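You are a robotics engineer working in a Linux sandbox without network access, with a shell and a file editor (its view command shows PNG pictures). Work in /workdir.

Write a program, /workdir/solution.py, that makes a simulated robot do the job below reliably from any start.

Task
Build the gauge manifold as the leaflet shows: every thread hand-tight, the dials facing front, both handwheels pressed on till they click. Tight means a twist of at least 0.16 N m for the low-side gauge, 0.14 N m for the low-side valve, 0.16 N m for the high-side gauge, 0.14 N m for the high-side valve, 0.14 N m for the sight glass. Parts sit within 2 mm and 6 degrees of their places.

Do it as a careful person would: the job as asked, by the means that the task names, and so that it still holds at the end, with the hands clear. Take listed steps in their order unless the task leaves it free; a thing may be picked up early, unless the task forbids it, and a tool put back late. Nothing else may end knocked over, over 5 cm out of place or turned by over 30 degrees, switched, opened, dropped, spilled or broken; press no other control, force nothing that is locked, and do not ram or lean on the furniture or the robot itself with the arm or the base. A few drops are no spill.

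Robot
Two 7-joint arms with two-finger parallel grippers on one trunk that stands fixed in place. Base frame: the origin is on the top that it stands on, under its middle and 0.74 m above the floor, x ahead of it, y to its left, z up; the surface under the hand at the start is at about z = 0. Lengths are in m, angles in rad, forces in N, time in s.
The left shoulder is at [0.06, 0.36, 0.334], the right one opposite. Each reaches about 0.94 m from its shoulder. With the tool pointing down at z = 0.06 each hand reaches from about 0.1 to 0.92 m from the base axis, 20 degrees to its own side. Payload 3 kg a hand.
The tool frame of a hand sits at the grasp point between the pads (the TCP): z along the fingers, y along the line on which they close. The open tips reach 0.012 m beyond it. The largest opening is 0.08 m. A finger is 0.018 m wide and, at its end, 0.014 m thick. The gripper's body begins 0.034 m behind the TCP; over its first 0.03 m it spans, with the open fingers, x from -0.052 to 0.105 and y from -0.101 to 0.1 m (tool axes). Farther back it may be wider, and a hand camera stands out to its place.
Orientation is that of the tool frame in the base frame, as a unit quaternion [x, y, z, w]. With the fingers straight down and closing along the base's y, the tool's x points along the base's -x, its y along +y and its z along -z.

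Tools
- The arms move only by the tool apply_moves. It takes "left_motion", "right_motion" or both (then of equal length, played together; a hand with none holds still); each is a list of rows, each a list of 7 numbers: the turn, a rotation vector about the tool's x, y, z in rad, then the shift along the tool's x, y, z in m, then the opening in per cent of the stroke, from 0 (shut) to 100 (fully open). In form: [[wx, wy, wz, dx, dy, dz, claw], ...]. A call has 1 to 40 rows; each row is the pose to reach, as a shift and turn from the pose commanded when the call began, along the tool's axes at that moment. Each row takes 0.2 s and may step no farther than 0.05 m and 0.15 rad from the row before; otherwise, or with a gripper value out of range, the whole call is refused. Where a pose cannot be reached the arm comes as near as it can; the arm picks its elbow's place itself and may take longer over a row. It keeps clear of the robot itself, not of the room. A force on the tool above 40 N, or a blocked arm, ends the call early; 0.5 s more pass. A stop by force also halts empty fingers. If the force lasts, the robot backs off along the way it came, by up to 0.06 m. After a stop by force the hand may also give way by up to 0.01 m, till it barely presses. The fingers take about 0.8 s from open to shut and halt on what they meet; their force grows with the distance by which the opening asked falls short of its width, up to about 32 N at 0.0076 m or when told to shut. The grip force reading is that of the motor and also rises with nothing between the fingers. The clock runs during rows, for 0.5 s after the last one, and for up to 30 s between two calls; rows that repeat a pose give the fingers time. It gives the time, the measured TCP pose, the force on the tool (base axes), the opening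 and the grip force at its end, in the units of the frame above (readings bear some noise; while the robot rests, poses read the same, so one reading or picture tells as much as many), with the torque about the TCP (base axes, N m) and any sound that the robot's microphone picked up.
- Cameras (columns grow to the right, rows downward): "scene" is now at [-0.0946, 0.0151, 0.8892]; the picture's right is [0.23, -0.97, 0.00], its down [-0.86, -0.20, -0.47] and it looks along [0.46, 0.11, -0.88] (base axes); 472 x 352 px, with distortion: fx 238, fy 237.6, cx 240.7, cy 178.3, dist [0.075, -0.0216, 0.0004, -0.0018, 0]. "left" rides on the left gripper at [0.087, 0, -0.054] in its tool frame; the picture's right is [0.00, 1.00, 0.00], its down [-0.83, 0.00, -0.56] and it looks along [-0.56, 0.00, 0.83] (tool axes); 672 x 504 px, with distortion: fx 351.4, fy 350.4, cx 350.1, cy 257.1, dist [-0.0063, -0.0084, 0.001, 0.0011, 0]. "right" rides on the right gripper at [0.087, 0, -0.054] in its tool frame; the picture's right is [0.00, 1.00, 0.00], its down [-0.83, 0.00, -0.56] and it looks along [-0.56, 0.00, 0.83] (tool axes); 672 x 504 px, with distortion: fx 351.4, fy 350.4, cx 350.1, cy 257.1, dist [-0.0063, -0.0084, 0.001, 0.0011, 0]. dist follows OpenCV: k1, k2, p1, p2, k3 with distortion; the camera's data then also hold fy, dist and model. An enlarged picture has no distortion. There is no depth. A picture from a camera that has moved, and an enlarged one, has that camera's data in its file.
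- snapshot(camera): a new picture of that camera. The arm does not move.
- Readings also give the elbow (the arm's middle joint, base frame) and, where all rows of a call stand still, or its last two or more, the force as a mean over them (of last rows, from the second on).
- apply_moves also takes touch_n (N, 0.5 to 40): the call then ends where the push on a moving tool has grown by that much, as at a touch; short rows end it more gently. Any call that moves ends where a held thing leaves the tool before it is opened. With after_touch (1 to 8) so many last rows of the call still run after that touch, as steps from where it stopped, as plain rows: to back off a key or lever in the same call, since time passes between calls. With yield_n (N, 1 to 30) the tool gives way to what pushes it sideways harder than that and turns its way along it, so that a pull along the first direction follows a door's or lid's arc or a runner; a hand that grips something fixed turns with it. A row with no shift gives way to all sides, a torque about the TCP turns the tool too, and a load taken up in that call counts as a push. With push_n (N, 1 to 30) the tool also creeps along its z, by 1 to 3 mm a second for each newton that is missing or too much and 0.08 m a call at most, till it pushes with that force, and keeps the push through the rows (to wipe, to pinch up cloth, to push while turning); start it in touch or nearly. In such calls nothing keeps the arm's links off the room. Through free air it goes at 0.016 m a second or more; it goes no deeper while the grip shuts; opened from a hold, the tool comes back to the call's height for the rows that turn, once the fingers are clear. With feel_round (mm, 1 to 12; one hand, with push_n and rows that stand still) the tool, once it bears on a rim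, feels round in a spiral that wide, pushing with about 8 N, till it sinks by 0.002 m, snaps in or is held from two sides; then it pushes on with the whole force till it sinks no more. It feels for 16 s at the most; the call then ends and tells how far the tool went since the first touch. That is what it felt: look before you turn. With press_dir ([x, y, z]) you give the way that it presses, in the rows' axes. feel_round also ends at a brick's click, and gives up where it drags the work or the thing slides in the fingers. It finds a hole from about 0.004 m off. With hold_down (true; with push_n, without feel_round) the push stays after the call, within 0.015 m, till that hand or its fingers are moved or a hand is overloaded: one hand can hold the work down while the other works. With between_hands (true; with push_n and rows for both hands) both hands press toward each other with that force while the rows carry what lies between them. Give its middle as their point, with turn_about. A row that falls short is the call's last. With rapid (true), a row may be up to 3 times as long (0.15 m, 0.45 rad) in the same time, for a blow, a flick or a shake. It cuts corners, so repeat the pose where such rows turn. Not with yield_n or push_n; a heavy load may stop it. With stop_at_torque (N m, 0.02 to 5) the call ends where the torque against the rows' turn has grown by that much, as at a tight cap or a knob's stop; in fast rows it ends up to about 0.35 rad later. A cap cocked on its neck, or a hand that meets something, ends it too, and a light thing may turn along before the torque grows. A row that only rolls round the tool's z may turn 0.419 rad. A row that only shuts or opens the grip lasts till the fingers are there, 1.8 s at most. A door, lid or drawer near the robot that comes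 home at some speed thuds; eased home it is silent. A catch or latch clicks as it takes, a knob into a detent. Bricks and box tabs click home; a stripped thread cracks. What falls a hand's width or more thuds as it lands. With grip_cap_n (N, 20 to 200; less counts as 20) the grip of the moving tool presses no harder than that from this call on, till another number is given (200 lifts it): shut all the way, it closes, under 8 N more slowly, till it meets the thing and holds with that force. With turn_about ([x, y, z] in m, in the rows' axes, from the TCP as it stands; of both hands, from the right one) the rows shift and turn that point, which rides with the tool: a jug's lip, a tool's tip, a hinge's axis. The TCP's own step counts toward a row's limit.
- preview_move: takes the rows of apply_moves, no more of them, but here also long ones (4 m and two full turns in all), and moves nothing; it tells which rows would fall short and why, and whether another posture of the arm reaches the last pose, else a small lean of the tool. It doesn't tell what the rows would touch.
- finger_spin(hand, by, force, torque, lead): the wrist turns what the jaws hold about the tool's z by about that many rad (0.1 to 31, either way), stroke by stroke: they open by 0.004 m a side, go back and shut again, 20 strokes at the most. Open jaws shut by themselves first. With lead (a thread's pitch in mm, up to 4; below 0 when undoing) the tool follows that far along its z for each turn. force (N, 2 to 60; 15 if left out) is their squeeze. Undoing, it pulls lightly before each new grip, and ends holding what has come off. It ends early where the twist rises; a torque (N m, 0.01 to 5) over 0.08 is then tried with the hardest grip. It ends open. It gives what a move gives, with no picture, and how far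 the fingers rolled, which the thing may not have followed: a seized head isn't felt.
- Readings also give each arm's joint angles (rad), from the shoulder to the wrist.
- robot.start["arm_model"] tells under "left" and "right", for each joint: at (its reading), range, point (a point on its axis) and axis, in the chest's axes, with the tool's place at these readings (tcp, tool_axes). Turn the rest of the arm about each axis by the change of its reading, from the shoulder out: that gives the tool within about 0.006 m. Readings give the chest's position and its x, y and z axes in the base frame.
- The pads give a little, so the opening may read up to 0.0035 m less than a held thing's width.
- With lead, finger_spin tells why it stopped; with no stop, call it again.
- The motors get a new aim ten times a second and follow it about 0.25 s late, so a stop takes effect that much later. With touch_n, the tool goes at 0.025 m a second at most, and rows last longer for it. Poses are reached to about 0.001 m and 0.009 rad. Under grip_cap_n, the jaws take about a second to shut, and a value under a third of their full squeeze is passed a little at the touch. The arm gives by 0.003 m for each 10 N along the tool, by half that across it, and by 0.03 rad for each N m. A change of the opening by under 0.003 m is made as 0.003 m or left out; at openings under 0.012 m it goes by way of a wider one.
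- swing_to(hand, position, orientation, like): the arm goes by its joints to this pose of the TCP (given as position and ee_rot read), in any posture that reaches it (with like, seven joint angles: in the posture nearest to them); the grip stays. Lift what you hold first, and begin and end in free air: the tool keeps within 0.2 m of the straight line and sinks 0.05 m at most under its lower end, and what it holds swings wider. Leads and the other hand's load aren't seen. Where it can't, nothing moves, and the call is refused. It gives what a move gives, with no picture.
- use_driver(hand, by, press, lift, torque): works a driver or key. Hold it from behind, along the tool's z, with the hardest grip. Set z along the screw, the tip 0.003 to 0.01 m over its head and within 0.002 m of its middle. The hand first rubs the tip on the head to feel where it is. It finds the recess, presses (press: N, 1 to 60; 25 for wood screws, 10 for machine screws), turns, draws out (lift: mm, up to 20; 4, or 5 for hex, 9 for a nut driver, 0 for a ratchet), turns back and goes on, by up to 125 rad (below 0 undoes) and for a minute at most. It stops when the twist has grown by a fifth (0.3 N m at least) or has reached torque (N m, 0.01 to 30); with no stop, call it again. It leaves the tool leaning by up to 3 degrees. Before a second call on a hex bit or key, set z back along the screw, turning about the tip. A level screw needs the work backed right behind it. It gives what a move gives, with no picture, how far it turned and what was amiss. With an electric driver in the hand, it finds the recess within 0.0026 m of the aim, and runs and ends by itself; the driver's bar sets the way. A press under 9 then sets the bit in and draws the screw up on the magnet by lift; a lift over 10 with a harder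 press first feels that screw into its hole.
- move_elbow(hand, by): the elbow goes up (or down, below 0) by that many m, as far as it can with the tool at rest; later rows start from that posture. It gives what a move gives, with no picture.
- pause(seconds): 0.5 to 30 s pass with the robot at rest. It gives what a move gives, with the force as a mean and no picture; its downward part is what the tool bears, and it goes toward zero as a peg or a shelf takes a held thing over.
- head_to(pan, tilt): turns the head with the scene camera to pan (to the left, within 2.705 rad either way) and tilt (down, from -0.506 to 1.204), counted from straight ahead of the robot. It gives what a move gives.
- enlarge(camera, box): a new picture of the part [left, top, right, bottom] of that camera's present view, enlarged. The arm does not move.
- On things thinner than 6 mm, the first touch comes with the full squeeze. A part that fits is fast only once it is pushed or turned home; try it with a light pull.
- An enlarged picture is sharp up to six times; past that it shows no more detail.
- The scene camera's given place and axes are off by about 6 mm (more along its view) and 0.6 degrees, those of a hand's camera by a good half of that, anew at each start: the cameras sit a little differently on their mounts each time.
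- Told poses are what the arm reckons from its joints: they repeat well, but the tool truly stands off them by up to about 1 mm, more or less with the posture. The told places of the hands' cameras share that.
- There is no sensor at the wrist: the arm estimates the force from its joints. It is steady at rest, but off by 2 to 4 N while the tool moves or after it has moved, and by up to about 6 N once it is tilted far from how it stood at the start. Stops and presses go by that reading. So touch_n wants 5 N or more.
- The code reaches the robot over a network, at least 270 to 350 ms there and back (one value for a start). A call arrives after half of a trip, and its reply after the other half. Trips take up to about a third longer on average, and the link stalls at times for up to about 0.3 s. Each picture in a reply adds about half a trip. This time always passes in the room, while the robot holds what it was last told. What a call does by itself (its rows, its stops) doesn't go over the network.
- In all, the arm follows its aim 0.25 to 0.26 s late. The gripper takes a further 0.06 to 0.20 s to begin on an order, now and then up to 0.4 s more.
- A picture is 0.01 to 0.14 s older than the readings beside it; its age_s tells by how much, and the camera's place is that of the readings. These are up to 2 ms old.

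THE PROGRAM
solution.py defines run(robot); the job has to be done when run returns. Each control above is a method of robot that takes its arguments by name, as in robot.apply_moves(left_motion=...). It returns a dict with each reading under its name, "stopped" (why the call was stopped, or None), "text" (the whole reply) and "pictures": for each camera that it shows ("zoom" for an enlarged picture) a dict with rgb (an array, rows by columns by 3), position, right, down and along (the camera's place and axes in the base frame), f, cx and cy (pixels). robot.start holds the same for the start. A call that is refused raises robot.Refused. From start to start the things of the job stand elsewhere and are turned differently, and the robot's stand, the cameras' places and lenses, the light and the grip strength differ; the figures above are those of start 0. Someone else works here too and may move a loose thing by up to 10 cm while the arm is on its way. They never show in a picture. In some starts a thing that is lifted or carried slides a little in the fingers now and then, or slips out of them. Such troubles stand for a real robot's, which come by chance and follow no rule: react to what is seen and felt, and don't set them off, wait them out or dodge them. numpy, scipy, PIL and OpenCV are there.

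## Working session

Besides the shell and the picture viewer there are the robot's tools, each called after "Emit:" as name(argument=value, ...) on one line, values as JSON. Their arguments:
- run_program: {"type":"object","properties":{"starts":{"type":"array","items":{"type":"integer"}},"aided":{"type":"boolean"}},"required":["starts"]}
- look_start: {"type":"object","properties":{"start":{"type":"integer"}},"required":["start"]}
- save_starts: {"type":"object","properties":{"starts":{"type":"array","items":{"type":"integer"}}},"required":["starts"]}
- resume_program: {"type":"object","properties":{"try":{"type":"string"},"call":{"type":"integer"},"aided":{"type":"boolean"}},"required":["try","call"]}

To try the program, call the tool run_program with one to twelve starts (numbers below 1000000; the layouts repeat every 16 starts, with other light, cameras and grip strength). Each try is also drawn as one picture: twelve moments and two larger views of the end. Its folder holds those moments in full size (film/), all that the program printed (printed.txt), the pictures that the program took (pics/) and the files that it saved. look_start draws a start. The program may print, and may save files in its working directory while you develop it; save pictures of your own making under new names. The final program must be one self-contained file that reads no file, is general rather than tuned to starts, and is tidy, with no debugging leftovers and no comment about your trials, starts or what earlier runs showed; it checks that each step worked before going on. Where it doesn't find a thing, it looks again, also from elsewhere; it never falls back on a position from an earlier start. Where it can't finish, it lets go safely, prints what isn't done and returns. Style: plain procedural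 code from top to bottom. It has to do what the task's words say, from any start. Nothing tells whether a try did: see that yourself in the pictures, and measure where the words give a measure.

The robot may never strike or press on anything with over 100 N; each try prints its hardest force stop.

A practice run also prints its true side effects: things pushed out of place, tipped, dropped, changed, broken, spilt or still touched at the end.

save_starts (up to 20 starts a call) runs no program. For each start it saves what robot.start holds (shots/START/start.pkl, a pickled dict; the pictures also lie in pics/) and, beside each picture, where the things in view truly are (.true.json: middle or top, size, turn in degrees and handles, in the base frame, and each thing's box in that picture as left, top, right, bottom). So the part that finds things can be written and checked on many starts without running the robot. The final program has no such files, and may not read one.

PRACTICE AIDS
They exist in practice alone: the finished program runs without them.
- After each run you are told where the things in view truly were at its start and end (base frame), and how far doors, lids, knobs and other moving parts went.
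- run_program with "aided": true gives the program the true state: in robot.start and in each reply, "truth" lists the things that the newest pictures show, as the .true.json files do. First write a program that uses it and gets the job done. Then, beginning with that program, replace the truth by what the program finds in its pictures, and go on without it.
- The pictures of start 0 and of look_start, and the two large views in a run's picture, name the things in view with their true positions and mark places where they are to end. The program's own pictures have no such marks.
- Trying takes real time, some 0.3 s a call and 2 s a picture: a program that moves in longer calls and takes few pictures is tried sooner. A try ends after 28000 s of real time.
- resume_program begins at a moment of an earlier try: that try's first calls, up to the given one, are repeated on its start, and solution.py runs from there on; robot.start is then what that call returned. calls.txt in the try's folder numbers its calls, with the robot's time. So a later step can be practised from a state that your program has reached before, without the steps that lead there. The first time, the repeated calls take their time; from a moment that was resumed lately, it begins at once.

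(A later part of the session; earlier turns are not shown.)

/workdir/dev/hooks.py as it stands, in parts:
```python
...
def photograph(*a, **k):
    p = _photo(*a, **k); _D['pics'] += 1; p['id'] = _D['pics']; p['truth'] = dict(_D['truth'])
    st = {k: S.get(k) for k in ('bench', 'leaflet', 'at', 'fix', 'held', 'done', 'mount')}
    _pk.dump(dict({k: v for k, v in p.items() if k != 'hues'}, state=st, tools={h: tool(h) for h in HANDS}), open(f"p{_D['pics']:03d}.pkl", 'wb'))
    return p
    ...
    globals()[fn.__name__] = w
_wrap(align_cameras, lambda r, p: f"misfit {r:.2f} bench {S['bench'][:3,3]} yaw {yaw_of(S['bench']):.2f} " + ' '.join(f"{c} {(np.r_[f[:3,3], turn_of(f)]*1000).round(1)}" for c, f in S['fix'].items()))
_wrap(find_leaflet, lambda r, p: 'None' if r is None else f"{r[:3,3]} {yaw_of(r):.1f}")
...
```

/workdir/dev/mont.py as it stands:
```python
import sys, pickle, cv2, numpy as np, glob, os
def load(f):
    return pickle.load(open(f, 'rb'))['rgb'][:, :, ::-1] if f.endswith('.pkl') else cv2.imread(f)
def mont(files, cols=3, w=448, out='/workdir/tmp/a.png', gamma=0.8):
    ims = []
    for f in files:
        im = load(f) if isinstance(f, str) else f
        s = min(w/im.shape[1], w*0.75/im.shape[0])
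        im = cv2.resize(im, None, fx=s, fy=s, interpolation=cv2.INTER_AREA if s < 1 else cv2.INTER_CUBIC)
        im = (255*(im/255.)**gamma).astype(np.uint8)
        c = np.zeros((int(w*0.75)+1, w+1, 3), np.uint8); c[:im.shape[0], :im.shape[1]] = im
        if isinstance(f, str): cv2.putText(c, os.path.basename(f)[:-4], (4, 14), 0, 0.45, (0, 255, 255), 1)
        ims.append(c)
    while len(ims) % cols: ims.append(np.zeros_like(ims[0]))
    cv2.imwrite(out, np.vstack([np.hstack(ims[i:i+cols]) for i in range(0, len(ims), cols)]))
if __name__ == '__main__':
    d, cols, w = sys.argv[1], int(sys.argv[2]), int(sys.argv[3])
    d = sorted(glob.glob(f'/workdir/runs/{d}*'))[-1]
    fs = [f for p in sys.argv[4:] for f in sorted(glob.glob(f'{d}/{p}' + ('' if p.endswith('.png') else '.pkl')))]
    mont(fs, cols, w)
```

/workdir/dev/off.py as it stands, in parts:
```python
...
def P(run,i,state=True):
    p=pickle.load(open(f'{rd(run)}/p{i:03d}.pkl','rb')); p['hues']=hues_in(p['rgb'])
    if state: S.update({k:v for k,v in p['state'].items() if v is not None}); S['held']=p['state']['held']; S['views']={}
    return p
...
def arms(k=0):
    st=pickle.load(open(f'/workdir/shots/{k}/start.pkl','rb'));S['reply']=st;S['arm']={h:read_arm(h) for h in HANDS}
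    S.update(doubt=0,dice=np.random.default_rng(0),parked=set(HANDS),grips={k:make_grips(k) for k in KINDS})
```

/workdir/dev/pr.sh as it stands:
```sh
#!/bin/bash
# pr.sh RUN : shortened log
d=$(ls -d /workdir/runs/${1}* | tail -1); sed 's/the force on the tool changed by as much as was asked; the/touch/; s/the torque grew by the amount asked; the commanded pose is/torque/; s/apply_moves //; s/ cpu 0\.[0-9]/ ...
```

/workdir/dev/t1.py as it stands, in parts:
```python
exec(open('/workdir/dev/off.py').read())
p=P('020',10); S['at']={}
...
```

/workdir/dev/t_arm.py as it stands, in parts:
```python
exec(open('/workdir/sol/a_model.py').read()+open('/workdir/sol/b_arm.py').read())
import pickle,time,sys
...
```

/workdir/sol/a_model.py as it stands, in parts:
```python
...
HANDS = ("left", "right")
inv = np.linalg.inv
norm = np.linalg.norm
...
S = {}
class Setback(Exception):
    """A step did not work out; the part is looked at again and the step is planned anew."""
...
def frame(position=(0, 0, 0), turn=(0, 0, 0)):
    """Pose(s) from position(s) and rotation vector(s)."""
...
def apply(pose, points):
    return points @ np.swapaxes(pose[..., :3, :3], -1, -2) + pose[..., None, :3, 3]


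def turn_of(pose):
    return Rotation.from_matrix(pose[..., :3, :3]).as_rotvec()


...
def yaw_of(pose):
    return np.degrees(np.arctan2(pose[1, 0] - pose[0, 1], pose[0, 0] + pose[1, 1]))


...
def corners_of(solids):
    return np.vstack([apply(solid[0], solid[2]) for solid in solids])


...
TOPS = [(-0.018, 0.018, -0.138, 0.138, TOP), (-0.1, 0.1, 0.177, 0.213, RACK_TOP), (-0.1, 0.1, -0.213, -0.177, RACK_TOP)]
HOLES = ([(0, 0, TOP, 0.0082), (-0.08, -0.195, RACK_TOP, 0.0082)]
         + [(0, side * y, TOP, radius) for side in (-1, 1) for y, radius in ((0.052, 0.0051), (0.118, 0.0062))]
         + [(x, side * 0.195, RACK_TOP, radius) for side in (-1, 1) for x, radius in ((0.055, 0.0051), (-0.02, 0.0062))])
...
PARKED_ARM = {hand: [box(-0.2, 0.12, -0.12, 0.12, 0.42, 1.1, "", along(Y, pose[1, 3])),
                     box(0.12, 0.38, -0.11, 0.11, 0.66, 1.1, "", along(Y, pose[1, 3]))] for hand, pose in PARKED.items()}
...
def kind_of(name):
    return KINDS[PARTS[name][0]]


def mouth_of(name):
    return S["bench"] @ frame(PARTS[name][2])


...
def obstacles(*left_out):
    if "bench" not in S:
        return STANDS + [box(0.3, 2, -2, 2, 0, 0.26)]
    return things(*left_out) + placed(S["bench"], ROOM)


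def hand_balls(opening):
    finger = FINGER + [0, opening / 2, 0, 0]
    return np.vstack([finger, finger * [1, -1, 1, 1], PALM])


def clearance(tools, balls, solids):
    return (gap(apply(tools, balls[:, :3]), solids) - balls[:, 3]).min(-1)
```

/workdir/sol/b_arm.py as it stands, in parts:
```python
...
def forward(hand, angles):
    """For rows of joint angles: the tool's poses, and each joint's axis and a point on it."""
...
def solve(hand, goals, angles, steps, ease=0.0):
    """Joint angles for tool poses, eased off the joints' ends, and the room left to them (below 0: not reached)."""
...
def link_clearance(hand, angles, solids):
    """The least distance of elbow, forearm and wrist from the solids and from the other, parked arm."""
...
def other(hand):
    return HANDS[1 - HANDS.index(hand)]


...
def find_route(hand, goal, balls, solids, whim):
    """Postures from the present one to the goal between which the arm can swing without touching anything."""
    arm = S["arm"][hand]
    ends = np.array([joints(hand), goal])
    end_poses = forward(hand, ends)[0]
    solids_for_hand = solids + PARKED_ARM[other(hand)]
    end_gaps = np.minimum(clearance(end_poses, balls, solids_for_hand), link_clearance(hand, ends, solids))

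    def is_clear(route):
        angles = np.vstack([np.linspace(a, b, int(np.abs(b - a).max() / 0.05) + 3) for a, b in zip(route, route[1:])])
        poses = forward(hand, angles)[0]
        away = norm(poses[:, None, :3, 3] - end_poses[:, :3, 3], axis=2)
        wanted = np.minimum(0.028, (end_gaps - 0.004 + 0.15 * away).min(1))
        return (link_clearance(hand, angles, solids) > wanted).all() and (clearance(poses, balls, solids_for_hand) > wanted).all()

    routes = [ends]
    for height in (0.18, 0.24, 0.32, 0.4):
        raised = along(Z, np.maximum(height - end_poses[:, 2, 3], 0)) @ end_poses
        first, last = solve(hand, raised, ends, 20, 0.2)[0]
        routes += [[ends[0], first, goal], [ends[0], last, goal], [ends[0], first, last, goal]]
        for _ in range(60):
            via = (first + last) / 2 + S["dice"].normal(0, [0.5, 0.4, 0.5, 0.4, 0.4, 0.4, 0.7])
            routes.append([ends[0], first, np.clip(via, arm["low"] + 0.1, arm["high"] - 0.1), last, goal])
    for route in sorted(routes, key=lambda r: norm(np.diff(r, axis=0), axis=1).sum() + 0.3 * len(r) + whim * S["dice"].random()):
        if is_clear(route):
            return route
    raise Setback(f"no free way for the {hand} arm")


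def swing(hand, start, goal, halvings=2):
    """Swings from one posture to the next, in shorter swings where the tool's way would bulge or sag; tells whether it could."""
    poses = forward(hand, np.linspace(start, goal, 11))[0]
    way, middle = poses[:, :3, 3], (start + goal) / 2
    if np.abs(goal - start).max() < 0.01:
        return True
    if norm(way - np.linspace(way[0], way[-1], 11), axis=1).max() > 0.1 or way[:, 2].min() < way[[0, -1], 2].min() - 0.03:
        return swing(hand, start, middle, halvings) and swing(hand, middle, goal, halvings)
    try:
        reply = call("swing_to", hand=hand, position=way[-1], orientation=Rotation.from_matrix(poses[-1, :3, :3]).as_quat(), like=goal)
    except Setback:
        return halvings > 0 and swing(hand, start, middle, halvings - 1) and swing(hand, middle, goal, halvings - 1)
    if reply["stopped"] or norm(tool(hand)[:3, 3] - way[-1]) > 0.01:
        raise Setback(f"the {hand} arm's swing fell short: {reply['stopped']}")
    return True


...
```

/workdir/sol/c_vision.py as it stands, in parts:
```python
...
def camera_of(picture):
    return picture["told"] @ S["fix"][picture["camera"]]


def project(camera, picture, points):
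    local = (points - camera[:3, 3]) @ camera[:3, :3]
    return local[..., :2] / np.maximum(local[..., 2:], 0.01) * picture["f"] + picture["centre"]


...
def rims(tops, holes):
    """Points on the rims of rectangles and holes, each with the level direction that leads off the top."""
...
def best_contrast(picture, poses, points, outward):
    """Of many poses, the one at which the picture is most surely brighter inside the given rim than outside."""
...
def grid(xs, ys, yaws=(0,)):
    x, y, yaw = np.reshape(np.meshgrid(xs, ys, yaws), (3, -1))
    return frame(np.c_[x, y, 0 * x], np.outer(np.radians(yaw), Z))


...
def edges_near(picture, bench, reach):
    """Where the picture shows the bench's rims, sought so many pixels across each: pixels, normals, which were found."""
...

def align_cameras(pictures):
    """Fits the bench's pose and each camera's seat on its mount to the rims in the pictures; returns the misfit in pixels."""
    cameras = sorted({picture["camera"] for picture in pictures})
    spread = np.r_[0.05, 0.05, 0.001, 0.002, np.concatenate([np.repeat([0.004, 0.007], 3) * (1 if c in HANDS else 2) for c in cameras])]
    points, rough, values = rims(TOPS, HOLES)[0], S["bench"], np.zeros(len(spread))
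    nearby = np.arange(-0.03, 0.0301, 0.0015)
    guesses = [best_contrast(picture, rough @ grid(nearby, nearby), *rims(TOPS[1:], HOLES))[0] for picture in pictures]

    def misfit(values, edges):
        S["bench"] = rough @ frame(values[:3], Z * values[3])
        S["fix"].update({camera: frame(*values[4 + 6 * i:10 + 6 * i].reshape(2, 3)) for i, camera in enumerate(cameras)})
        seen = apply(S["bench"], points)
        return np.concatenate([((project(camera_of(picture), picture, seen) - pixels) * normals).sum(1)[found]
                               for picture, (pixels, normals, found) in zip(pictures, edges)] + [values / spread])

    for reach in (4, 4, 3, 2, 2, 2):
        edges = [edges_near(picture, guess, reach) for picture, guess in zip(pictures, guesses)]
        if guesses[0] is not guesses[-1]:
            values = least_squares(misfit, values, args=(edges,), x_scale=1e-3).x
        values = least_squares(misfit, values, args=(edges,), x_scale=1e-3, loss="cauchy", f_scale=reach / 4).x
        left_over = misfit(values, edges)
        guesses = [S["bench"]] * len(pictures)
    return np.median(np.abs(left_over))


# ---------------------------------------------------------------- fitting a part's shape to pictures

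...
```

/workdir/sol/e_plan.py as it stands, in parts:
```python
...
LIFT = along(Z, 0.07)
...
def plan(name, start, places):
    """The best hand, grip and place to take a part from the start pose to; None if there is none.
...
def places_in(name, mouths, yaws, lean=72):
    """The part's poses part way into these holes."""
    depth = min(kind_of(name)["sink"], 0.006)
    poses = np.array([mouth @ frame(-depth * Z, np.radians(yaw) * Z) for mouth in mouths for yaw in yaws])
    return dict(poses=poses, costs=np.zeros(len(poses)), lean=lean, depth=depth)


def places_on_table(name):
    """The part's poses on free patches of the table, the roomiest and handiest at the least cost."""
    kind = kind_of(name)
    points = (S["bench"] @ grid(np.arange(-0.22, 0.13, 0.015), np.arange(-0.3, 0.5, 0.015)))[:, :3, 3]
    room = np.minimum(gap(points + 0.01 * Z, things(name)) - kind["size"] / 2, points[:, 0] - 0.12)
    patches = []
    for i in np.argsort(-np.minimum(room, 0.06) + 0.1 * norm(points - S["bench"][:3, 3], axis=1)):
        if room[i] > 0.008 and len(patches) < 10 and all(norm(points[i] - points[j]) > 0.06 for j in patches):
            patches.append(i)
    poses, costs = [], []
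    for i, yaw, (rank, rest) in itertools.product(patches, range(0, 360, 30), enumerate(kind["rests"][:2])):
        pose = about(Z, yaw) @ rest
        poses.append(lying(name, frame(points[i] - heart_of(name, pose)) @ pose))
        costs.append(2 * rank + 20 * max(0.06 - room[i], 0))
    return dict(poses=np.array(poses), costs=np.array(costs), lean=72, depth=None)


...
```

```bash
cd /workdir && dev/pr.sh 021_start3 200 | head -100
```

```text
[5s #8] find_leaflet [0.518 0.114 0.   ] 0.0
[5s #8] take_stock p1
      low gauge at [0.4118 0.2986 0.0459] tilt 1 ERR [  1.8 -16.4  -6.1] ttilt 0 tyaw -90.0 yaw -1
      high gauge at [ 0.4389 -0.0184  0.013 ] tilt 90 ERR [  3.9 -16.4 -13. ] ttilt 98 tyaw -28.0 yaw 63
      low handwheel at [0.1928 0.1586 0.0081] tilt 0 ERR [ -0.2 -15.4   0.1] ttilt 0 tyaw -111.0 yaw -4
      high handwheel at [0.2333 0.0869 0.0082] tilt 0 ERR [ -0.7 -15.1   0.2] ttilt 0 tyaw 88.0 yaw -4
      low valve at [0.4448 0.0445 0.011 ] tilt 89 ERR [ -3.2 -17.5   0. ] ttilt 90 tyaw -89.0 yaw -93
      high valve at [ 0.4601 -0.0353  0.0111] tilt 86 ERR [ -3.9 -17.3   0.1] ttilt 90 tyaw 168.0 yaw 142
      sight glass at [ 0.4868 -0.1534  0.0106] tilt 4 ERR [ -3.2 -15.4  -0.4] ttilt 0 tyaw -42.0 yaw 5 cpu 3.2
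[51s #26] align_cameras misfit 0.24 bench [ 0.3547  0.1193 -0.0013] yaw 0.03 scene [ -3.6  -3.4  -5.9   0.9 -11.1  -4.2] right [ 1.4  3.1 -1.6 -5.7  2.1 -2.2] left [-0.5  2.3  1.9 -1.6  7.1  0.2] cpu 
[51s #26] find_leaflet [ 0.5217  0.1294 -0.0013] 0.0
[51s #26] take_stock p1
      low gauge at [0.4138 0.3166 0.0447] tilt 1 ERR [ 3.8  1.6 -7.3] ttilt 0 tyaw -90.0 yaw 1
      high gauge at [ 0.442  -0.0034  0.0117] tilt 90 ERR [  7.   -1.4 -14.3] ttilt 98 tyaw -28.0 yaw 63
      low handwheel at [0.1926 0.173  0.0071] tilt 0 ERR [-0.4 -1.  -0.9] ttilt 0 tyaw -111.0 yaw -14
      high handwheel at [0.234 0.101 0.007] tilt 0 ERR [-0. -1. -1.] ttilt 0 tyaw 88.0 yaw -2
      low valve at [0.4477 0.0601 0.0097] tilt 88 ERR [-0.3 -1.9 -1.3] ttilt 90 tyaw -89.0 yaw -93
      high valve at [ 0.4635 -0.0204  0.0098] tilt 86 ERR [-0.5 -2.4 -1.2] ttilt 90 tyaw 168.0 yaw 141
      sight glass at [ 0.4907 -0.139   0.0093] tilt 4 ERR [ 0.7 -1.  -1.7] ttilt 0 tyaw -42.0 yaw 2 cpu 3.3
[63s #30] look_closely low gauge True p11 scores [0.99 0.99] at [0.4096 0.3152 0.0497] tilt 2 ERR [-0.4  0.2 -2.3] ttilt 0 tyaw -90.0 yaw -1 cpu 1.0
[71s #34] look_closely high gauge True p13 scores [0.88 0.92] at [ 0.4341 -0.0026  0.0229] tilt 99 ERR [-0.9 -0.6 -3.1] ttilt 98 tyaw -28.0 yaw 36 cpu 1.0
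[71s #34] plan high gauge None
[71s #34] plan high gauge left cost 3.3 lean 24/10 across 0.063 open 0.080 gc 1.6 goal [0.4565 0.4695 0.0117]
[71s #34] plan high gauge left cost 3.4 lean 20/70 across 0.063 open 0.080 gc 0.4 goal [ 0.4098 -0.0757  0.0087]
[95s #44] pick_up high gauge p14 scores [0.84 0.87 0.91] w 0.0624
[101s #48] glance high gauge p15 0.87 at [0.4798 0.5093 0.0508] tilt 91 ERR [ 0.8 -0.7 -2.2] ttilt 89 tyaw -30.0 yaw 61 moved [ 0.7  0.2 -0.5]
[105s #49]   stop {'touch_n': 6}  touch  z 0.0242 w 0.0624 F [0.2, 0.0, -0.3]
[114s #55] look_closely high gauge True p17 scores [0.83 0.9 ] at [0.4797 0.5076 0.011 ] tilt 87 ERR [-0.3 -1.4 -2. ] ttilt 90 tyaw -30.0 yaw 65 cpu 1.0
[114s #55] plan high gauge left cost 2.8 lean 28/60 across 0.063 open 0.080 gc 0.4 goal [ 0.4098 -0.0757  0.0087]
[129s #62] pick_up high gauge p18 scores [0.92 0.84 0.9 ] w 0.0632
[137s #67] glance high gauge p19 0.96 at [ 0.4095 -0.0764  0.0948] tilt 1 ERR [ 0.5 -0.4 -1.2] ttilt 3 tyaw -94.0 yaw -0 moved [-0.8 -0.   0.6]
[141s #69]   stop {'touch_n': 6}  touch  z 0.0782 w 0.0632 F [2.4, -1.2, 2.4]
[151s #70]   stop {'push_n': 8, 'feel_round': 4}  it sank and bears again, or is held from two sides; the com z 0.0684 w 0.0632 F [2.3, -0.4, 3.2]
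[151s #70] lower_into True depth 0.0099 off [ 4.4 -0.2]
[154s #73] glance high gauge p20 0.91 at [ 0.4101 -0.0756  0.0507] tilt 1 ERR [-0.9 -0.6 -1.3] ttilt 0 tyaw -93.0 yaw -3 moved [ 0.3  0.  -3. ]
[163s #78] look_closely sight glass True p22 scores [0.95 0.92] at [ 0.4902 -0.1389  0.0099] tilt 3 ERR [ 0.2 -0.9 -1.1] ttilt 0 tyaw -42.0 yaw -1
[163s #78] plan sight glass None
[163s #78] plan sight glass None
[163s #78] plan sight glass None
[163s #78] plan sight glass None
[163s #78] plan sight glass None
[163s #78] plan sight glass None
[163s #78] plan sight glass None
[163s #78] plan sight glass None
[163s #78] plan sight glass None
[163s #78] plan sight glass None
[163s #78] plan sight glass None
[163s #78] plan sight glass None
sight glass - no grip was found for it
[171s #83] look_closely sight glass True p24 scores [0.96 0.96] at [ 0.4908 -0.1385  0.0106] tilt 1 ERR [ 0.8 -0.5 -0.4] ttilt 0 tyaw -42.0 yaw 0
[171s #83] plan sight glass None
[171s #83] plan sight glass None
[171s #83] plan sight glass None
[171s #83] plan sight glass None
[171s #83] plan sight glass None
[171s #83] plan sight glass None
[171s #83] plan sight glass None
[171s #83] plan sight glass None
[171s #83] plan sight glass None
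[171s #83] plan sight glass None
[171s #83] plan sight glass None
[171s #83] plan sight glass None
sight glass - no grip was found for it
[180s #88] look_closely sight glass True p26 scores [0.93 0.95] at [ 0.4904 -0.1391  0.01  ] tilt 3 ERR [ 0.4 -1.1 -1. ] ttilt 0 tyaw -42.0 yaw 1
[180s #88] plan sight glass None
[180s #88] plan sight glass None
[180s #88] plan sight glass None
[180s #88] plan sight glass None
[180s #88] plan sight glass None
[180s #88] plan sight glass None
[180s #88] plan sight glass None
[180s #88] plan sight glass None
[180s #88] plan sight glass None
[180s #88] plan sight glass None
[180s #88] plan sight glass None
[180s #88] plan sight glass None
sight glass - no grip was found for it
[198s #94] look_closely sight glass True p28 scores [0.93 0.95] at [ 0.4902 -0.138   0.0099] tilt 5 ERR [ 0.2 -0.  -1.1] ttilt 0 tyaw -42.0 yaw -5
[198s #94] plan sight glass None
[198s #94] plan sight glass None
[198s #94] plan sight glass None
[198s #94] plan sight glass None
[198s #94] plan sight glass None
[198s #94] plan sight glass None
[198s #94] plan sight glass None
[198s #94] plan sight glass None
[198s #94] plan sight glass None
[198s #94] plan sight glass None
[198s #94] plan sight glass None
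[198s #94] plan sight glass None
sight glass - no grip was found for it
[209s #100] look_closely sight glass True p30 scores [0.93 0.95] at [ 0.4911 -0.1383  0.0102] tilt 6 ERR [ 1.1 -0.3 -0.8] ttilt 0 tyaw -42.0 yaw -1
[209s #100] plan sight glass None
[209s #100] plan sight glass None
[209s #100] plan sight glass left cost 4.1 lean 18/20 across 0.028 open 0.043 gc 0.1 goal [0.3547 0.1193 0.0397]
[209s #100] plan high gauge left cost 4.5 lean 69/20 across 0.063 open 0.080 gc 0.4 goal [0.3885 0.4644 0.0117]
[226s #108] pick_up high gauge p31 scores [0.91 0.93] w 0.0632
[234s #112] glance high gauge p32 0.94 at [0.4335 0.4643 0.0507] tilt 88 ERR [-2.5 -0.7 -2.3] ttilt 90 tyaw -90.0 yaw 0 moved [-0.2 -0.1 -0.4]
[237s #113]   stop {'touch_n': 6}  touch  z 0.0186 w 0.0632 F [-1.8, -0.2, 2.0]
[241s #115] plan sight glass left cost 3.8 lean 18/20 across 0.028 open 0.043 gc 0.1 goal [0.3547 0.1193 0.0397]
```

```bash
cd /workdir && cat > dev/t2.py <<'EOF'
exec(open('/workdir/dev/off.py').read())
for run,n,true in (('021_start0',9,(0.255,0.12)),('021_start3',9,(0.355,0.12)),('020',9,(0.355,0.07))):
    ps=[P(run,i,False) for i in range(1,n+1)]
    print(run,[p['camera'] for p in ps])
    P(run,2); S['fix']=dict.fromkeys(('scene','left','right'),np.eye(4))
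    t=time.time(); r=align_cameras(ps[1:]+ps[:1])
    print(f"misfit {r:.2f} bench {(S['bench'][:3,3]-np.r_[true,0])*1000} yaw {yaw_of(S['bench']):.2f} " + ' '.join(f"{c} {(np.r_[f[:3,3], turn_of(f)]*1000).round(1)}" for c, f in S['fix'].items()), round(time.time()-t,1))
    for p in ps:
        px,nm,found=edges_near(p,S['bench'],2); res=((project(camera_of(p),p,apply(S['bench'],rims(TOPS,HOLES)[0]))-px)*nm).sum(1)[found]
        print('   ',p['camera'],found.sum(),np.median(np.abs(res)).round(2), p['told'][:3,3], p['told'][:3,2])
EOF
sed -i 's/spread = np.r_\[0.05, 0.05, 0.001, 0.002,/spread = np.r_[0.05, 0.05, 0.00002, 0.0005,/' sol/c_vision.py; python dev/t2.py
```

```text
021_start0 ['scene', 'left', 'left', 'left', 'right', 'right', 'right', 'right', 'right']
misfit 0.27 bench [-0.2813 -0.2012  3.7655] yaw -0.06 scene [ -2.8 -12.7  -5.7   4.3   7.3  -7. ] left [  1.3   1.7 -10.7  -3.9   0.1  -0.8] right [-3.9  2.9 -1.2 -2.8 -3.4  5.1] 0.9
    scene 216 0.14 [-0.0946  0.0151  0.8892] [ 0.458   0.1057 -0.8826]
    left 191 0.2 [0.2017 0.1785 0.291 ] [ 0.1394 -0.2383 -0.9611]
    left 207 0.36 [ 0.3577 -0.07    0.2574] [-0.4879  0.2819 -0.8262]
    left 216 0.33 [ 0.1368 -0.0561  0.3489] [ 0.2799  0.4861 -0.8279]
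    right 112 0.29 [0.2372 0.0989 0.2577] [ 0.0001  0.5624 -0.8268]
    right 216 0.3 [0.0963 0.1187 0.2577] [ 0.5628  0.0046 -0.8266]
    right 144 0.33 [0.3586 0.0692 0.2579] [-0.4906 -0.2785 -0.8257]
    right 209 0.37 [ 0.3379 -0.0558  0.3496] [-0.2796  0.4857 -0.8282]
    right 8 0.26 [0.3748 0.2148 0.2869] [-0.0008  0.562  -0.8271]
021_start3 ['scene', 'left', 'left', 'left', 'left', 'right', 'right', 'right', 'right']
misfit 0.24 bench [-0.2373 -0.7344 -0.0026] yaw 0.01 scene [ -3.7  -4.1  -7.    0.9 -10.9  -3.9] left [-0.4  3.2  0.7 -0.5  6.7  0.6] right [ 1.6  4.2 -2.7 -4.4  1.5 -2.2] 0.8
    scene 212 0.13 [-0.0954  0.0169  0.8889] [ 0.4509  0.1183 -0.8847]
    left 187 0.28 [0.2916 0.2589 0.2906] [ 0.2413 -0.1402 -0.9603]
    left 206 0.34 [0.4729 0.0321 0.2577] [-0.4897  0.2797 -0.8258]
    left 122 0.23 [0.4228 0.1042 0.2576] [-0.2859 -0.4852 -0.8263]
    left 214 0.23 [0.2649 0.1542 0.3968] [ 0.2404 -0.1396 -0.9606]
    right 128 0.35 [0.2798 0.1014 0.2574] [ 0.2831  0.4872 -0.8261]
    right 205 0.23 [0.2292 0.1743 0.2575] [ 0.4901 -0.2834 -0.8243]
    right 197 0.36 [ 0.4726 -0.0869  0.2579] [-0.487   0.2812 -0.8269]
    right 203 0.16 [0.402  0.1907 0.3968] [-0.1389 -0.2421 -0.9603]
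020 ['scene', 'left', 'left', 'left', 'left', 'right', 'right', 'right', 'right']
misfit 0.25 bench [-0.0359 -0.0215 -0.0015] yaw 0.59 scene [ 5.8 -2.3 -4.2 -1.8 -4.7 -8.3] left [  3.    0.5   3.7   2.4   4.2 -13. ] right [-2.2  4.2 -3.7  7.9  2.3 -8.1] 0.8
    scene 211 0.18 [-0.0973 -0.0002  0.8853] [ 0.4171 -0.001  -0.9089]
    left 177 0.36 [0.3157 0.1303 0.2913] [ 0.1423 -0.2387 -0.9606]
    left 208 0.2 [0.49   0.0709 0.2576] [-0.5612 -0.0018 -0.8277]
    left 165 0.46 [ 0.2808 -0.0502  0.258 ] [ 0.2801  0.4876 -0.8269]
    left 214 0.2 [0.3013 0.1577 0.3971] [ 0.1422 -0.2399 -0.9603]
    right 171 0.23 [0.3168 0.0109 0.2914] [ 0.1358  0.2429 -0.9605]
    right 195 0.24 [0.4719 0.0001 0.2571] [-0.4901  0.2816 -0.8249]
    right 205 0.29 [0.23   0.1411 0.2575] [ 0.4864 -0.2822 -0.8269]
    right 214 0.2 [ 0.3004 -0.0159  0.3968] [ 0.1401  0.2407 -0.9604]
```

```bash
cd /workdir && python - <<'EOF'
s=open('sol/c_vision.py').read()
old=s[s.index('def align_cameras('):s.index('# ---------------------------------------------------------------- fitting a part')]
new='''def align_cameras(pictures):
    """Fits the bench's pose and each camera's seat on its mount to the rims in the pictures; returns the misfit in pixels."""
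    cameras = sorted({picture["camera"] for picture in pictures})
    spread = np.r_[0.05, 0.05, 0.0005, np.concatenate([np.repeat([0.002, 0.004], 3) * (1 if c in HANDS else 2) for c in cameras])]
    points, rough, values = rims(TOPS, HOLES)[0], S["bench"], np.zeros(len(spread))
    nearby = np.arange(-0.03, 0.0301, 0.0015)
    guesses = [best_contrast(picture, rough @ grid(nearby, nearby), *rims(TOPS[1:], HOLES))[0] for picture in pictures]

    def misfit(values, edges, tolerance):
        S["bench"] = rough @ frame((*values[:2], 0), Z * values[2])
        S["fix"].update({camera: frame(*values[3 + 6 * i:9 + 6 * i].reshape(2, 3)) for i, camera in enumerate(cameras)})
        seen = apply(S["bench"], points)
        misses = np.concatenate([((project(camera_of(picture), picture, seen) - pixels) * normals).sum(1)[found]
                                 for picture, (pixels, normals, found) in zip(pictures, edges)])
        return np.r_[np.sign(misses) * tolerance * np.sqrt(np.log1p((misses / tolerance) ** 2)), values / spread]

    for reach, tolerances in ((4, (30, 3, 1)), (4, (1,)), (3, (0.7,)), (2, (0.5,)), (2, (0.5,))):
        edges = [edges_near(picture, guess, reach) for picture, guess in zip(pictures, guesses)]
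        for tolerance in tolerances:
            values = least_squares(misfit, values, args=(edges, tolerance), x_scale=1e-3).x
        left_over = misfit(values, edges, 30)
        guesses = [S["bench"]] * len(pictures)
    return np.median(np.abs(left_over))


'''
open('sol/c_vision.py','w').write(s.replace(old,new))
s=open('dev/t2.py').read().replace("('021_start0',9,","('021_start0',8,")
open('dev/t2.py','w').write(s)
EOF
python dev/t2.py | grep -v '^   '
```

```text
021_start0 ['scene', 'left', 'left', 'left', 'right', 'right', 'right', 'right']
misfit 0.31 bench [-0.4591  0.1006  0.    ] yaw -0.03 scene [-1.1 -5.8 -2.4  9.7  5.2 -7.5] left [ 1.2  0.1 -7.2 -3.6  0.1 -0.6] right [-3.9  0.6  2.1 -3.8 -2.9  4.4] 1.0
021_start3 ['scene', 'left', 'left', 'left', 'left', 'right', 'right', 'right', 'right']
misfit 0.24 bench [-0.2327 -0.7407  0.    ] yaw 0.01 scene [ -3.1  -1.7  -6.7   3.3 -11.4  -3.9] left [-0.4  3.2  0.7 -0.5  6.6  0.6] right [ 1.6  4.2 -2.7 -4.5  1.6 -2.2] 0.9
020 ['scene', 'left', 'left', 'left', 'left', 'right', 'right', 'right', 'right']
misfit 0.29 bench [-0.0754 -0.1593  0.    ] yaw 0.03 scene [ 1.5 -0.7 -4.4 -0.9 -0.5  0.5] left [ 3.8  0.7  3.7  2.8  0.8 -4. ] right [-1.1  3.9 -3.8  7.  -1.9  0.6] 1.0
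```

```bash
cd /workdir && sed -i "s/state=st, tools=/state=st, q={h: joints(h) for h in HANDS}, tools=/" dev/hooks.py && cat > dev/t3.py <<'EOF'
exec(open('/workdir/dev/off.py').read())
arms(3); p=P('021_start3',55); name='low-side handwheel'
S['parked']={'left'}
job=plan(name,S['at'][name],places_in(name,[mouth_of(name)],range(0,360,15),50)); print(job['hand'],job['cost'],job['pick'])
h=job['hand']; T=LIFT@S['at'][name]@job['grip']['pose']
q,_=solve(h,T[None],job['pick'][None],20); S['reply'][h+'_joint angles']=q[0]
pose=S['at'].pop(name)
balls=hand_balls(0.037); pts=apply(inv(job['grip']['pose']),corners_of(kind_of(name)['shape'])[::5]); balls=np.vstack([balls,np.c_[pts,np.full(len(pts),.003)]])
sol=obstacles()
ang=np.linspace(q[0],job['put'],12); ps=forward(h,ang)[0]
print(ps[:,:3,3]); print(clearance(ps,balls,sol+PARKED_ARM[other(h)])); print(link_clearance(h,ang,sol))
try: print(find_route(h,job['put'],balls,sol,0))
except Setback as e: print(e)
EOF
python dev/t3.py; grep -n "" runs/021_start3/calls.txt | tail -12
```

```text
right 0.43606262437589044 [ 1.3461  0.4479 -0.0158  2.2109 -0.0022  0.4863  0.1647]
[[0.1924 0.1734 0.0841]
 [0.2058 0.1821 0.0873]
 [0.2195 0.1903 0.0906]
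 [0.2336 0.198  0.094 ]
 [0.2479 0.2051 0.0976]
 [0.2625 0.2115 0.1012]
 [0.2774 0.2174 0.105 ]
 [0.2925 0.2227 0.1088]
 [0.3078 0.2273 0.1128]
 [0.3232 0.2313 0.1168]
 [0.3389 0.2346 0.121 ]
 [0.3547 0.2373 0.1252]]
[0.0269 0.0238 0.0234 0.0258 0.031  0.0389 0.0478 0.043  0.0311 0.0245 0.0265 0.0335]
[0.0617 0.063  0.066  0.0707 0.0699 0.0679 0.0676 0.0691 0.0723 0.0771 0.08   0.08  ]
no free way for the right arm
356:356 719.8 s enlarge
357:357 722.9 s swing_to
358:358 723.2 s enlarge
359:359 725.2 s apply_moves
360:360 727.5 s swing_to
361:361 727.8 s enlarge
362:362 731.3 s apply_moves
363:363 732.8 s apply_moves
364:364 734.5 s apply_moves
365:365 736.1 s apply_moves
366:366 746.5 s swing_to
367:367 749.8 s swing_to
```

```bash
cd /workdir && python - <<'EOF'
def sub(f,old,new):
    s=open(f).read(); assert s.count(old)==1,(f,old,s.count(old)); open(f,'w').write(s.replace(old,new))
s=open('sol/b_arm.py').read()
old=s[s.index('    def is_clear(route):'):s.index('    routes = [ends]')]
new='''    def squeeze(route):
        """0 where the route keeps its distance from everything, 1 where it comes as near as it ever may."""
        angles = np.vstack([np.linspace(a, b, int(np.abs(b - a).max() / 0.05) + 3) for a, b in zip(route, route[1:])])
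        poses = forward(hand, angles)[0]
        away = norm(poses[:, None, :3, 3] - end_poses[:, :3, 3], axis=2)
        wanted = np.minimum(0.028, (end_gaps - 0.004 + 0.15 * away).min(1))
        gaps = np.minimum(link_clearance(hand, angles, solids), clearance(poses, balls, solids_for_hand))
        return ((wanted - gaps) / (0.6 * np.maximum(wanted, 0) + 0.002)).max()

'''
s=s.replace(old,new)
old=s[s.index('    for route in sorted(routes'):s.index('def swing(')]
new='''    best, least = None, 1
    for route in sorted(routes, key=lambda r: norm(np.diff(r, axis=0), axis=1).sum() + 0.3 * len(r) + whim * S["dice"].random()):
        pinch = squeeze(route)
        if pinch < least - 0.05:
            best, least = route, pinch
        if least < 0.1:
            break
    if best is None:
        raise Setback(f"no free way for the {hand} arm")
    return best


'''
s=s.replace(old,new)
open('sol/b_arm.py','w').write(s)
sub('sol/e_plan.py','costs=np.array(costs), lean=72, depth=None','costs=np.array(costs, float), lean=72, depth=None')
EOF
python dev/t3.py | tail -3; ls shots/0 shots/0/pics; python -c "
import json
for t in json.load(open('/workdir/shots/3/pics/000_scene.true.json')): print(t)" | cut -c1-300; cat dev/geo.py | head -30
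```

```text
[0.0617 0.063  0.066  0.0707 0.0699 0.0679 0.0676 0.0691 0.0723 0.0771 0.08   0.08  ]
[[ 1.3456  0.4238 -0.0163  2.2155 -0.0025  0.5059  0.1639]
 [ 1.1088  0.6095  0.0042  1.7483 -0.0034  0.7839  0.3289]]
shots/0:
pics
start.pkl

shots/0/pics:
000_left.json
000_left.png
000_left.true.json
000_right.json
000_right.png
000_right.true.json
000_scene.json
000_scene.png
000_scene.true.json
time_s
things
import numpy as np, cv2, pickle, glob
from scipy.spatial.transform import Rotation as Rot
from scipy.optimize import least_squares
from scipy.ndimage import map_coordinates, gaussian_filter
np.set_printoptions(precision=4, suppress=True, linewidth=150)
def L(run, n): return pickle.load(open(sorted(glob.glob(f'/workdir/runs/{run}*'))[-1]+f'/{n}.pkl', 'rb'))
def cam(pic, c=np.zeros(6)):
    A = Rot.from_matrix(np.array([pic['right'], pic['down'], pic['along']]).T).as_matrix()
    return pic['position'] + A @ c[:3], A @ Rot.from_rotvec(c[3:]).as_matrix()
def proj(pic, X, c=np.zeros(6)):
    o, A = cam(pic, c); v = (np.asarray(X) - o) @ A
    x, y = v[..., 0]/v[..., 2], v[..., 1]/v[..., 2]
    if 'dist' in pic:
        k1, k2, p1, p2, k3 = pic['dist']; r = x*x+y*y; s = 1+k1*r+k2*r*r+k3*r**3
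        x, y = x*s+2*p1*x*y+p2*(r+2*x*x), y*s+p1*(r+2*y*y)+2*p2*x*y
    return np.stack([pic['cx']+pic['f']*x, pic['cy']+pic.get('fy', pic['f'])*y], -1)
def back(pic, uv, z, c=np.zeros(6)):
    o, A = cam(pic, c); uv = np.array(uv, float).reshape(-1, 1, 2)
    K = np.array([[pic['f'], 0, pic['cx']], [0, pic.get('fy', pic['f']), pic['cy']], [0, 0, 1]])
    n = cv2.undistortPoints(uv, K, np.array(pic.get('dist', np.zeros(5)), float))[:, 0]
    d = np.c_[n, np.ones(len(n))] @ A.T
    return o + d*((z-o[2])/d[:, 2])[:, None]
def circ(c, r, n=24):
    a = np.arange(n)*2*np.pi/n
    return np.array(c)+r*np.c_[np.cos(a), np.sin(a), 0*a], np.c_[-np.sin(a), np.cos(a), 0*a]
def line(a, b, n=12):
    a, b = np.array(a, float), np.array(b, float)
    return a+np.linspace(.1, .9, n)[:, None]*(b-a), np.tile((b-a)/np.linalg.norm(b-a), (n, 1))
def rect(x0, x1, y0, y1, z, n=12):
    c = [(x0, y0, z), (x1, y0, z), (x1, y1, z), (x0, y1, z)]
```

```bash
cd /workdir && python - <<'EOF'
import json,glob
for k in range(16):
    T={}
    for f in glob.glob(f'shots/{k}/pics/*.true.json'):
        for t in json.load(open(f))['things']: T[t['name']]=t
    if k==3:
        for t in T.values(): print({a:b for a,b in t.items() if a!='box'})
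    print(k, ' | '.join(f"{n.replace('-side','').replace('hand','')} {t.get('centre')} {t.get('yaw')} t{t.get('tilt')}" for n,t in T.items() if any(w in n for w in ('gauge','valve','wheel','glass','leaflet'))).replace(', ',','))
EOF
```

```text
0 sight glass [0.256,-0.191,0.011] -19.0 t0 | low valve [0.349,0.123,0.011] -58.0 t90 | high valve [0.106,0.148,0.011] -44.0 t90 | low wheel [0.129,0.219,0.008] -48.0 t0 | high wheel [0.145,0.016,0.008] 65.0 t0 | low gauge [0.388,0.4,0.013] 67.0 t90 | high gauge [0.323,-0.028,0.013] -110.0 t90 | leaflet [0.518,0.118,0.133] -88.0 t0
1 sight glass [0.481,0.068,0.011] -56.0 t0 | low valve [0.384,0.365,0.011] 171.0 t90 | high valve [0.114,-0.098,0.011] 180.0 t90 | low wheel [0.184,0.122,0.008] -94.0 t0 | high wheel [0.227,-0.027,0.008] 101.0 t0 | low gauge [0.439,0.188,0.013] -116.0 t90 | high gauge [0.41,-0.125,0.052] -90.0 t0 | leaflet [0.621,0.032,0.133] -90.0 t0
2 sight glass [0.432,-0.032,0.011] 29.0 t0 | low valve [0.18,0.143,0.011] -13.0 t90 | high valve [0.253,0.087,0.011] -124.0 t90 | low wheel [0.175,0.057,0.008] 66.0 t0 | high wheel [0.261,-0.004,0.008] -40.0 t0 | low gauge [0.452,0.194,0.013] 169.0 t90 | high gauge [0.41,-0.125,0.052] -90.0 t0 | leaflet [0.612,0.015,0.133] -88.0 t0
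{'name': 'sight glass', 'centre': [0.49, -0.138, 0.011], 'size': [0.028, 0.028, 0.022], 'yaw': -42.0, 'tilt': 0, 'foot_top_z': [0.0, 0.022]}
{'name': 'low-side valve', 'centre': [0.448, 0.062, 0.011], 'size': [0.022, 0.025, 0.042], 'yaw': -89.0, 'tilt': 90, 'foot_top_z': [0.0, 0.022]}
{'name': 'high-side valve', 'centre': [0.464, -0.018, 0.011], 'size': [0.022, 0.025, 0.042], 'yaw': 168.0, 'tilt': 90, 'foot_top_z': [0.0, 0.022]}
{'name': 'low-side handwheel', 'centre': [0.193, 0.174, 0.008], 'size': [0.038, 0.038, 0.016], 'yaw': -111.0, 'tilt': 0, 'foot_top_z': [0.0, 0.016]}
{'name': 'high-side handwheel', 'centre': [0.234, 0.102, 0.008], 'size': [0.038, 0.038, 0.016], 'yaw': 88.0, 'tilt': 0, 'foot_top_z': [0.0, 0.016]}
{'name': 'low-side gauge', 'centre': [0.41, 0.315, 0.052], 'size': [0.063, 0.026, 0.092], 'yaw': -90.0, 'tilt': 0, 'foot_top_z': [0.006, 0.098]}
{'name': 'high-side gauge', 'centre': [0.435, -0.002, 0.026], 'size': [0.063, 0.026, 0.092], 'yaw': -28.0, 'tilt': 98, 'foot_top_z': [-0.004, 0.055]}
{'name': 'leaflet', 'centre': [0.616, 0.132, 0.133], 'size': [0.42, 0.193, 0.265], 'yaw': -90.0, 'tilt': 0, 'foot_top_z': [0.0, 0.265]}
{'name': 'hose chart', 'centre': [0.639, -0.5, 0.133], 'size': [0.42, 0.193, 0.265], 'yaw': -90.0, 'tilt': 0, 'foot_top_z': [0.0, 0.265]}
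{'name': 'blue coupling', 'centre': [0.352, -0.312, 0.008], 'size': [0.016, 0.016, 0.049], 'yaw': -173.0, 'tilt': 90, 'foot_top_z': [0.0, 0.016]}
{'name': 'green coupling', 'centre': [0.307, -0.227, 0.008], 'size': [0.016, 0.016, 0.049], 'yaw': -173.0, 'tilt': 90, 'foot_top_z': [0.0, 0.016]}
{'name': 'red coupling', 'centre': [0.262, -0.292, 0.008], 'size': [0.016, 0.016, 0.049], 'yaw': -173.0, 'tilt': 90, 'foot_top_z': [0.0, 0.016]}
3 sight glass [0.49,-0.138,0.011] -42.0 t0 | low valve [0.448,0.062,0.011] -89.0 t90 | high valve [0.464,-0.018,0.011] 168.0 t90 | low wheel [0.193,0.174,0.008] -111.0 t0 | high wheel [0.234,0.102,0.008] 88.0 t0 | low gauge [0.41,0.315,0.052] -90.0 t0 | high gauge [0.435,-0.002,0.026] -28.0 t98 | leaflet [0.616,0.132,0.133] -90.0 t0
4 sight glass [0.243,-0.004,0.011] 21.0 t0 | low valve [0.164,0.191,0.011] 127.0 t90 | high valve [0.452,-0.002,0.011] 118.0 t90 | low wheel [0.201,0.106,0.008] -106.0 t0 | high wheel [0.221,-0.127,0.008] -77.0 t0 | low gauge [0.41,0.165,0.052] -90.0 t0 | high gauge [0.399,-0.172,0.046] -81.0 t0 | leaflet [0.613,-0.076,0.133] -89.0 t0
5 sight glass [0.174,-0.078,0.011] 156.0 t0 | low valve [0.304,0.002,0.013] 161.0 t73 | high valve [0.144,-0.206,0.011] 145.0 t90 | low wheel [0.262,0.163,0.008] -41.0 t0 | high wheel [0.226,0.058,0.008] 73.0 t0 | low gauge [0.442,0.082,0.013] 159.0 t90 | high gauge [0.453,-0.05,0.013] 142.0 t90 | leaflet [0.632,0.028,0.133] -90.0 t0
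6 sight glass [0.306,0.044,0.011] -80.0 t0 | low valve [0.136,0.131,0.011] 136.0 t90 | high valve [0.427,0.061,0.011] -147.0 t90 | low wheel [0.255,0.208,0.008] 102.0 t0 | high wheel [0.223,0.079,0.008] -153.0 t0 | low gauge [0.404,0.33,0.046] 104.0 t0 | high gauge [0.41,-0.025,0.052] -90.0 t0 | leaflet [0.598,0.123,0.133] -88.0 t0
7 sight glass [0.471,0.068,0.011] 119.0 t0 | low valve [0.191,0.088,0.011] -85.0 t90 | high valve [0.295,-0.068,0.011] 141.0 t90 | low wheel [0.213,0.182,0.008] 93.0 t0 | high wheel [0.216,-0.023,0.008] -13.0 t0 | low gauge [0.406,0.308,0.013] -118.0 t90 | high gauge [0.41,-0.125,0.052] -90.0 t0 | leaflet [0.615,0.124,0.133] -88.0 t0
8 sight glass [0.366,-0.163,0.011] -138.0 t0 | low valve [0.34,0.368,0.011] -178.0 t90 | high valve [0.416,0.243,0.011] 13.0 t90 | low wheel [0.259,0.209,0.008] -82.0 t0 | high wheel [0.273,0.037,0.008] 9.0 t0 | low gauge [0.41,0.315,0.052] -90.0 t0 | high gauge [0.43,-0.047,0.046] 94.0 t0 | leaflet [0.593,0.173,0.133] -97.0 t0
9 sight glass [0.352,-0.032,0.011] -21.0 t0 | low valve [0.248,0.323,0.011] -179.0 t90 | high valve [0.075,-0.145,0.011] 64.0 t90 | low wheel [0.118,0.15,0.008] -75.0 t0 | high wheel [0.104,0.0,0.008] -108.0 t0 | low gauge [0.306,0.232,0.046] 105.0 t0 | high gauge [0.31,-0.125,0.052] -90.0 t0 | leaflet [0.527,0.066,0.133] -90.0 t0
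10 sight glass [0.389,0.022,0.011] -121.0 t0 | low valve [0.259,0.164,0.011] 77.0 t90 | high valve [0.367,-0.099,0.011] 56.0 t90 | low wheel [0.155,0.032,0.008] -101.0 t0 | high wheel [0.168,-0.045,0.008] -159.0 t0 | low gauge [0.363,0.119,0.019] 150.0 t96 | high gauge [0.344,-0.203,0.046] -176.0 t0 | leaflet [0.556,-0.036,0.133] -97.0 t0
11 sight glass [0.334,0.068,0.011] 170.0 t0 | low valve [0.065,0.127,0.011] -87.0 t90 | high valve [0.12,0.059,0.011] 170.0 t90 | low wheel [0.156,0.173,0.008] 159.0 t0 | high wheel [0.146,-0.02,0.008] 14.0 t0 | low gauge [0.295,0.28,0.046] -54.0 t0 | high gauge [0.31,-0.075,0.052] -90.0 t0 | leaflet [0.5,0.192,0.133] -91.0 t0
12 sight glass [0.212,-0.149,0.011] -130.0 t0 | low valve [0.258,0.204,0.011] -156.0 t90 | high valve [0.288,0.076,0.011] -153.0 t90 | low wheel [0.204,0.087,0.008] -69.0 t0 | high wheel [0.246,-0.053,0.008] 85.0 t0 | low gauge [0.425,0.177,0.014] 98.0 t92 | high gauge [0.415,-0.051,0.013] -40.0 t90 | leaflet [0.616,0.007,0.133] -93.0 t0
13 sight glass [0.295,-0.268,0.011] -24.0 t0 | low valve [0.367,0.046,0.011] 153.0 t90 | high valve [0.089,-0.036,0.011] 111.0 t90 | low wheel [0.15,0.127,0.008] -100.0 t0 | high wheel [0.18,-0.019,0.008] -130.0 t0 | low gauge [0.36,0.215,0.052] -90.0 t0 | high gauge [0.358,-0.111,0.013] -1.0 t90 | leaflet [0.55,-0.028,0.133] -89.0 t0
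14 sight glass [0.243,0.15,0.011] 179.0 t0 | low valve [0.355,0.123,0.014] 4.0 t73 | high valve [0.232,-0.118,0.011] 144.0 t90 | low wheel [0.156,0.131,0.008] 134.0 t0 | high wheel [0.134,-0.014,0.008] -101.0 t0 | low gauge [0.36,0.215,0.052] -90.0 t0 | high gauge [0.38,-0.126,0.013] 111.0 t90 | leaflet [0.567,0.046,0.133] -87.0 t0
15 sight glass [0.315,-0.217,0.011] 59.0 t0 | low valve [0.446,0.083,0.011] 1.0 t90 | high valve [0.251,0.152,0.011] -179.0 t90 | low wheel [0.131,0.122,0.008] -162.0 t0 | high wheel [0.209,0.02,0.008] 59.0 t0 | low gauge [0.409,0.381,0.013] 113.0 t90 | high gauge [0.41,-0.125,0.052] -90.0 t0 | leaflet [0.621,0.112,0.133] -93.0 t0
```

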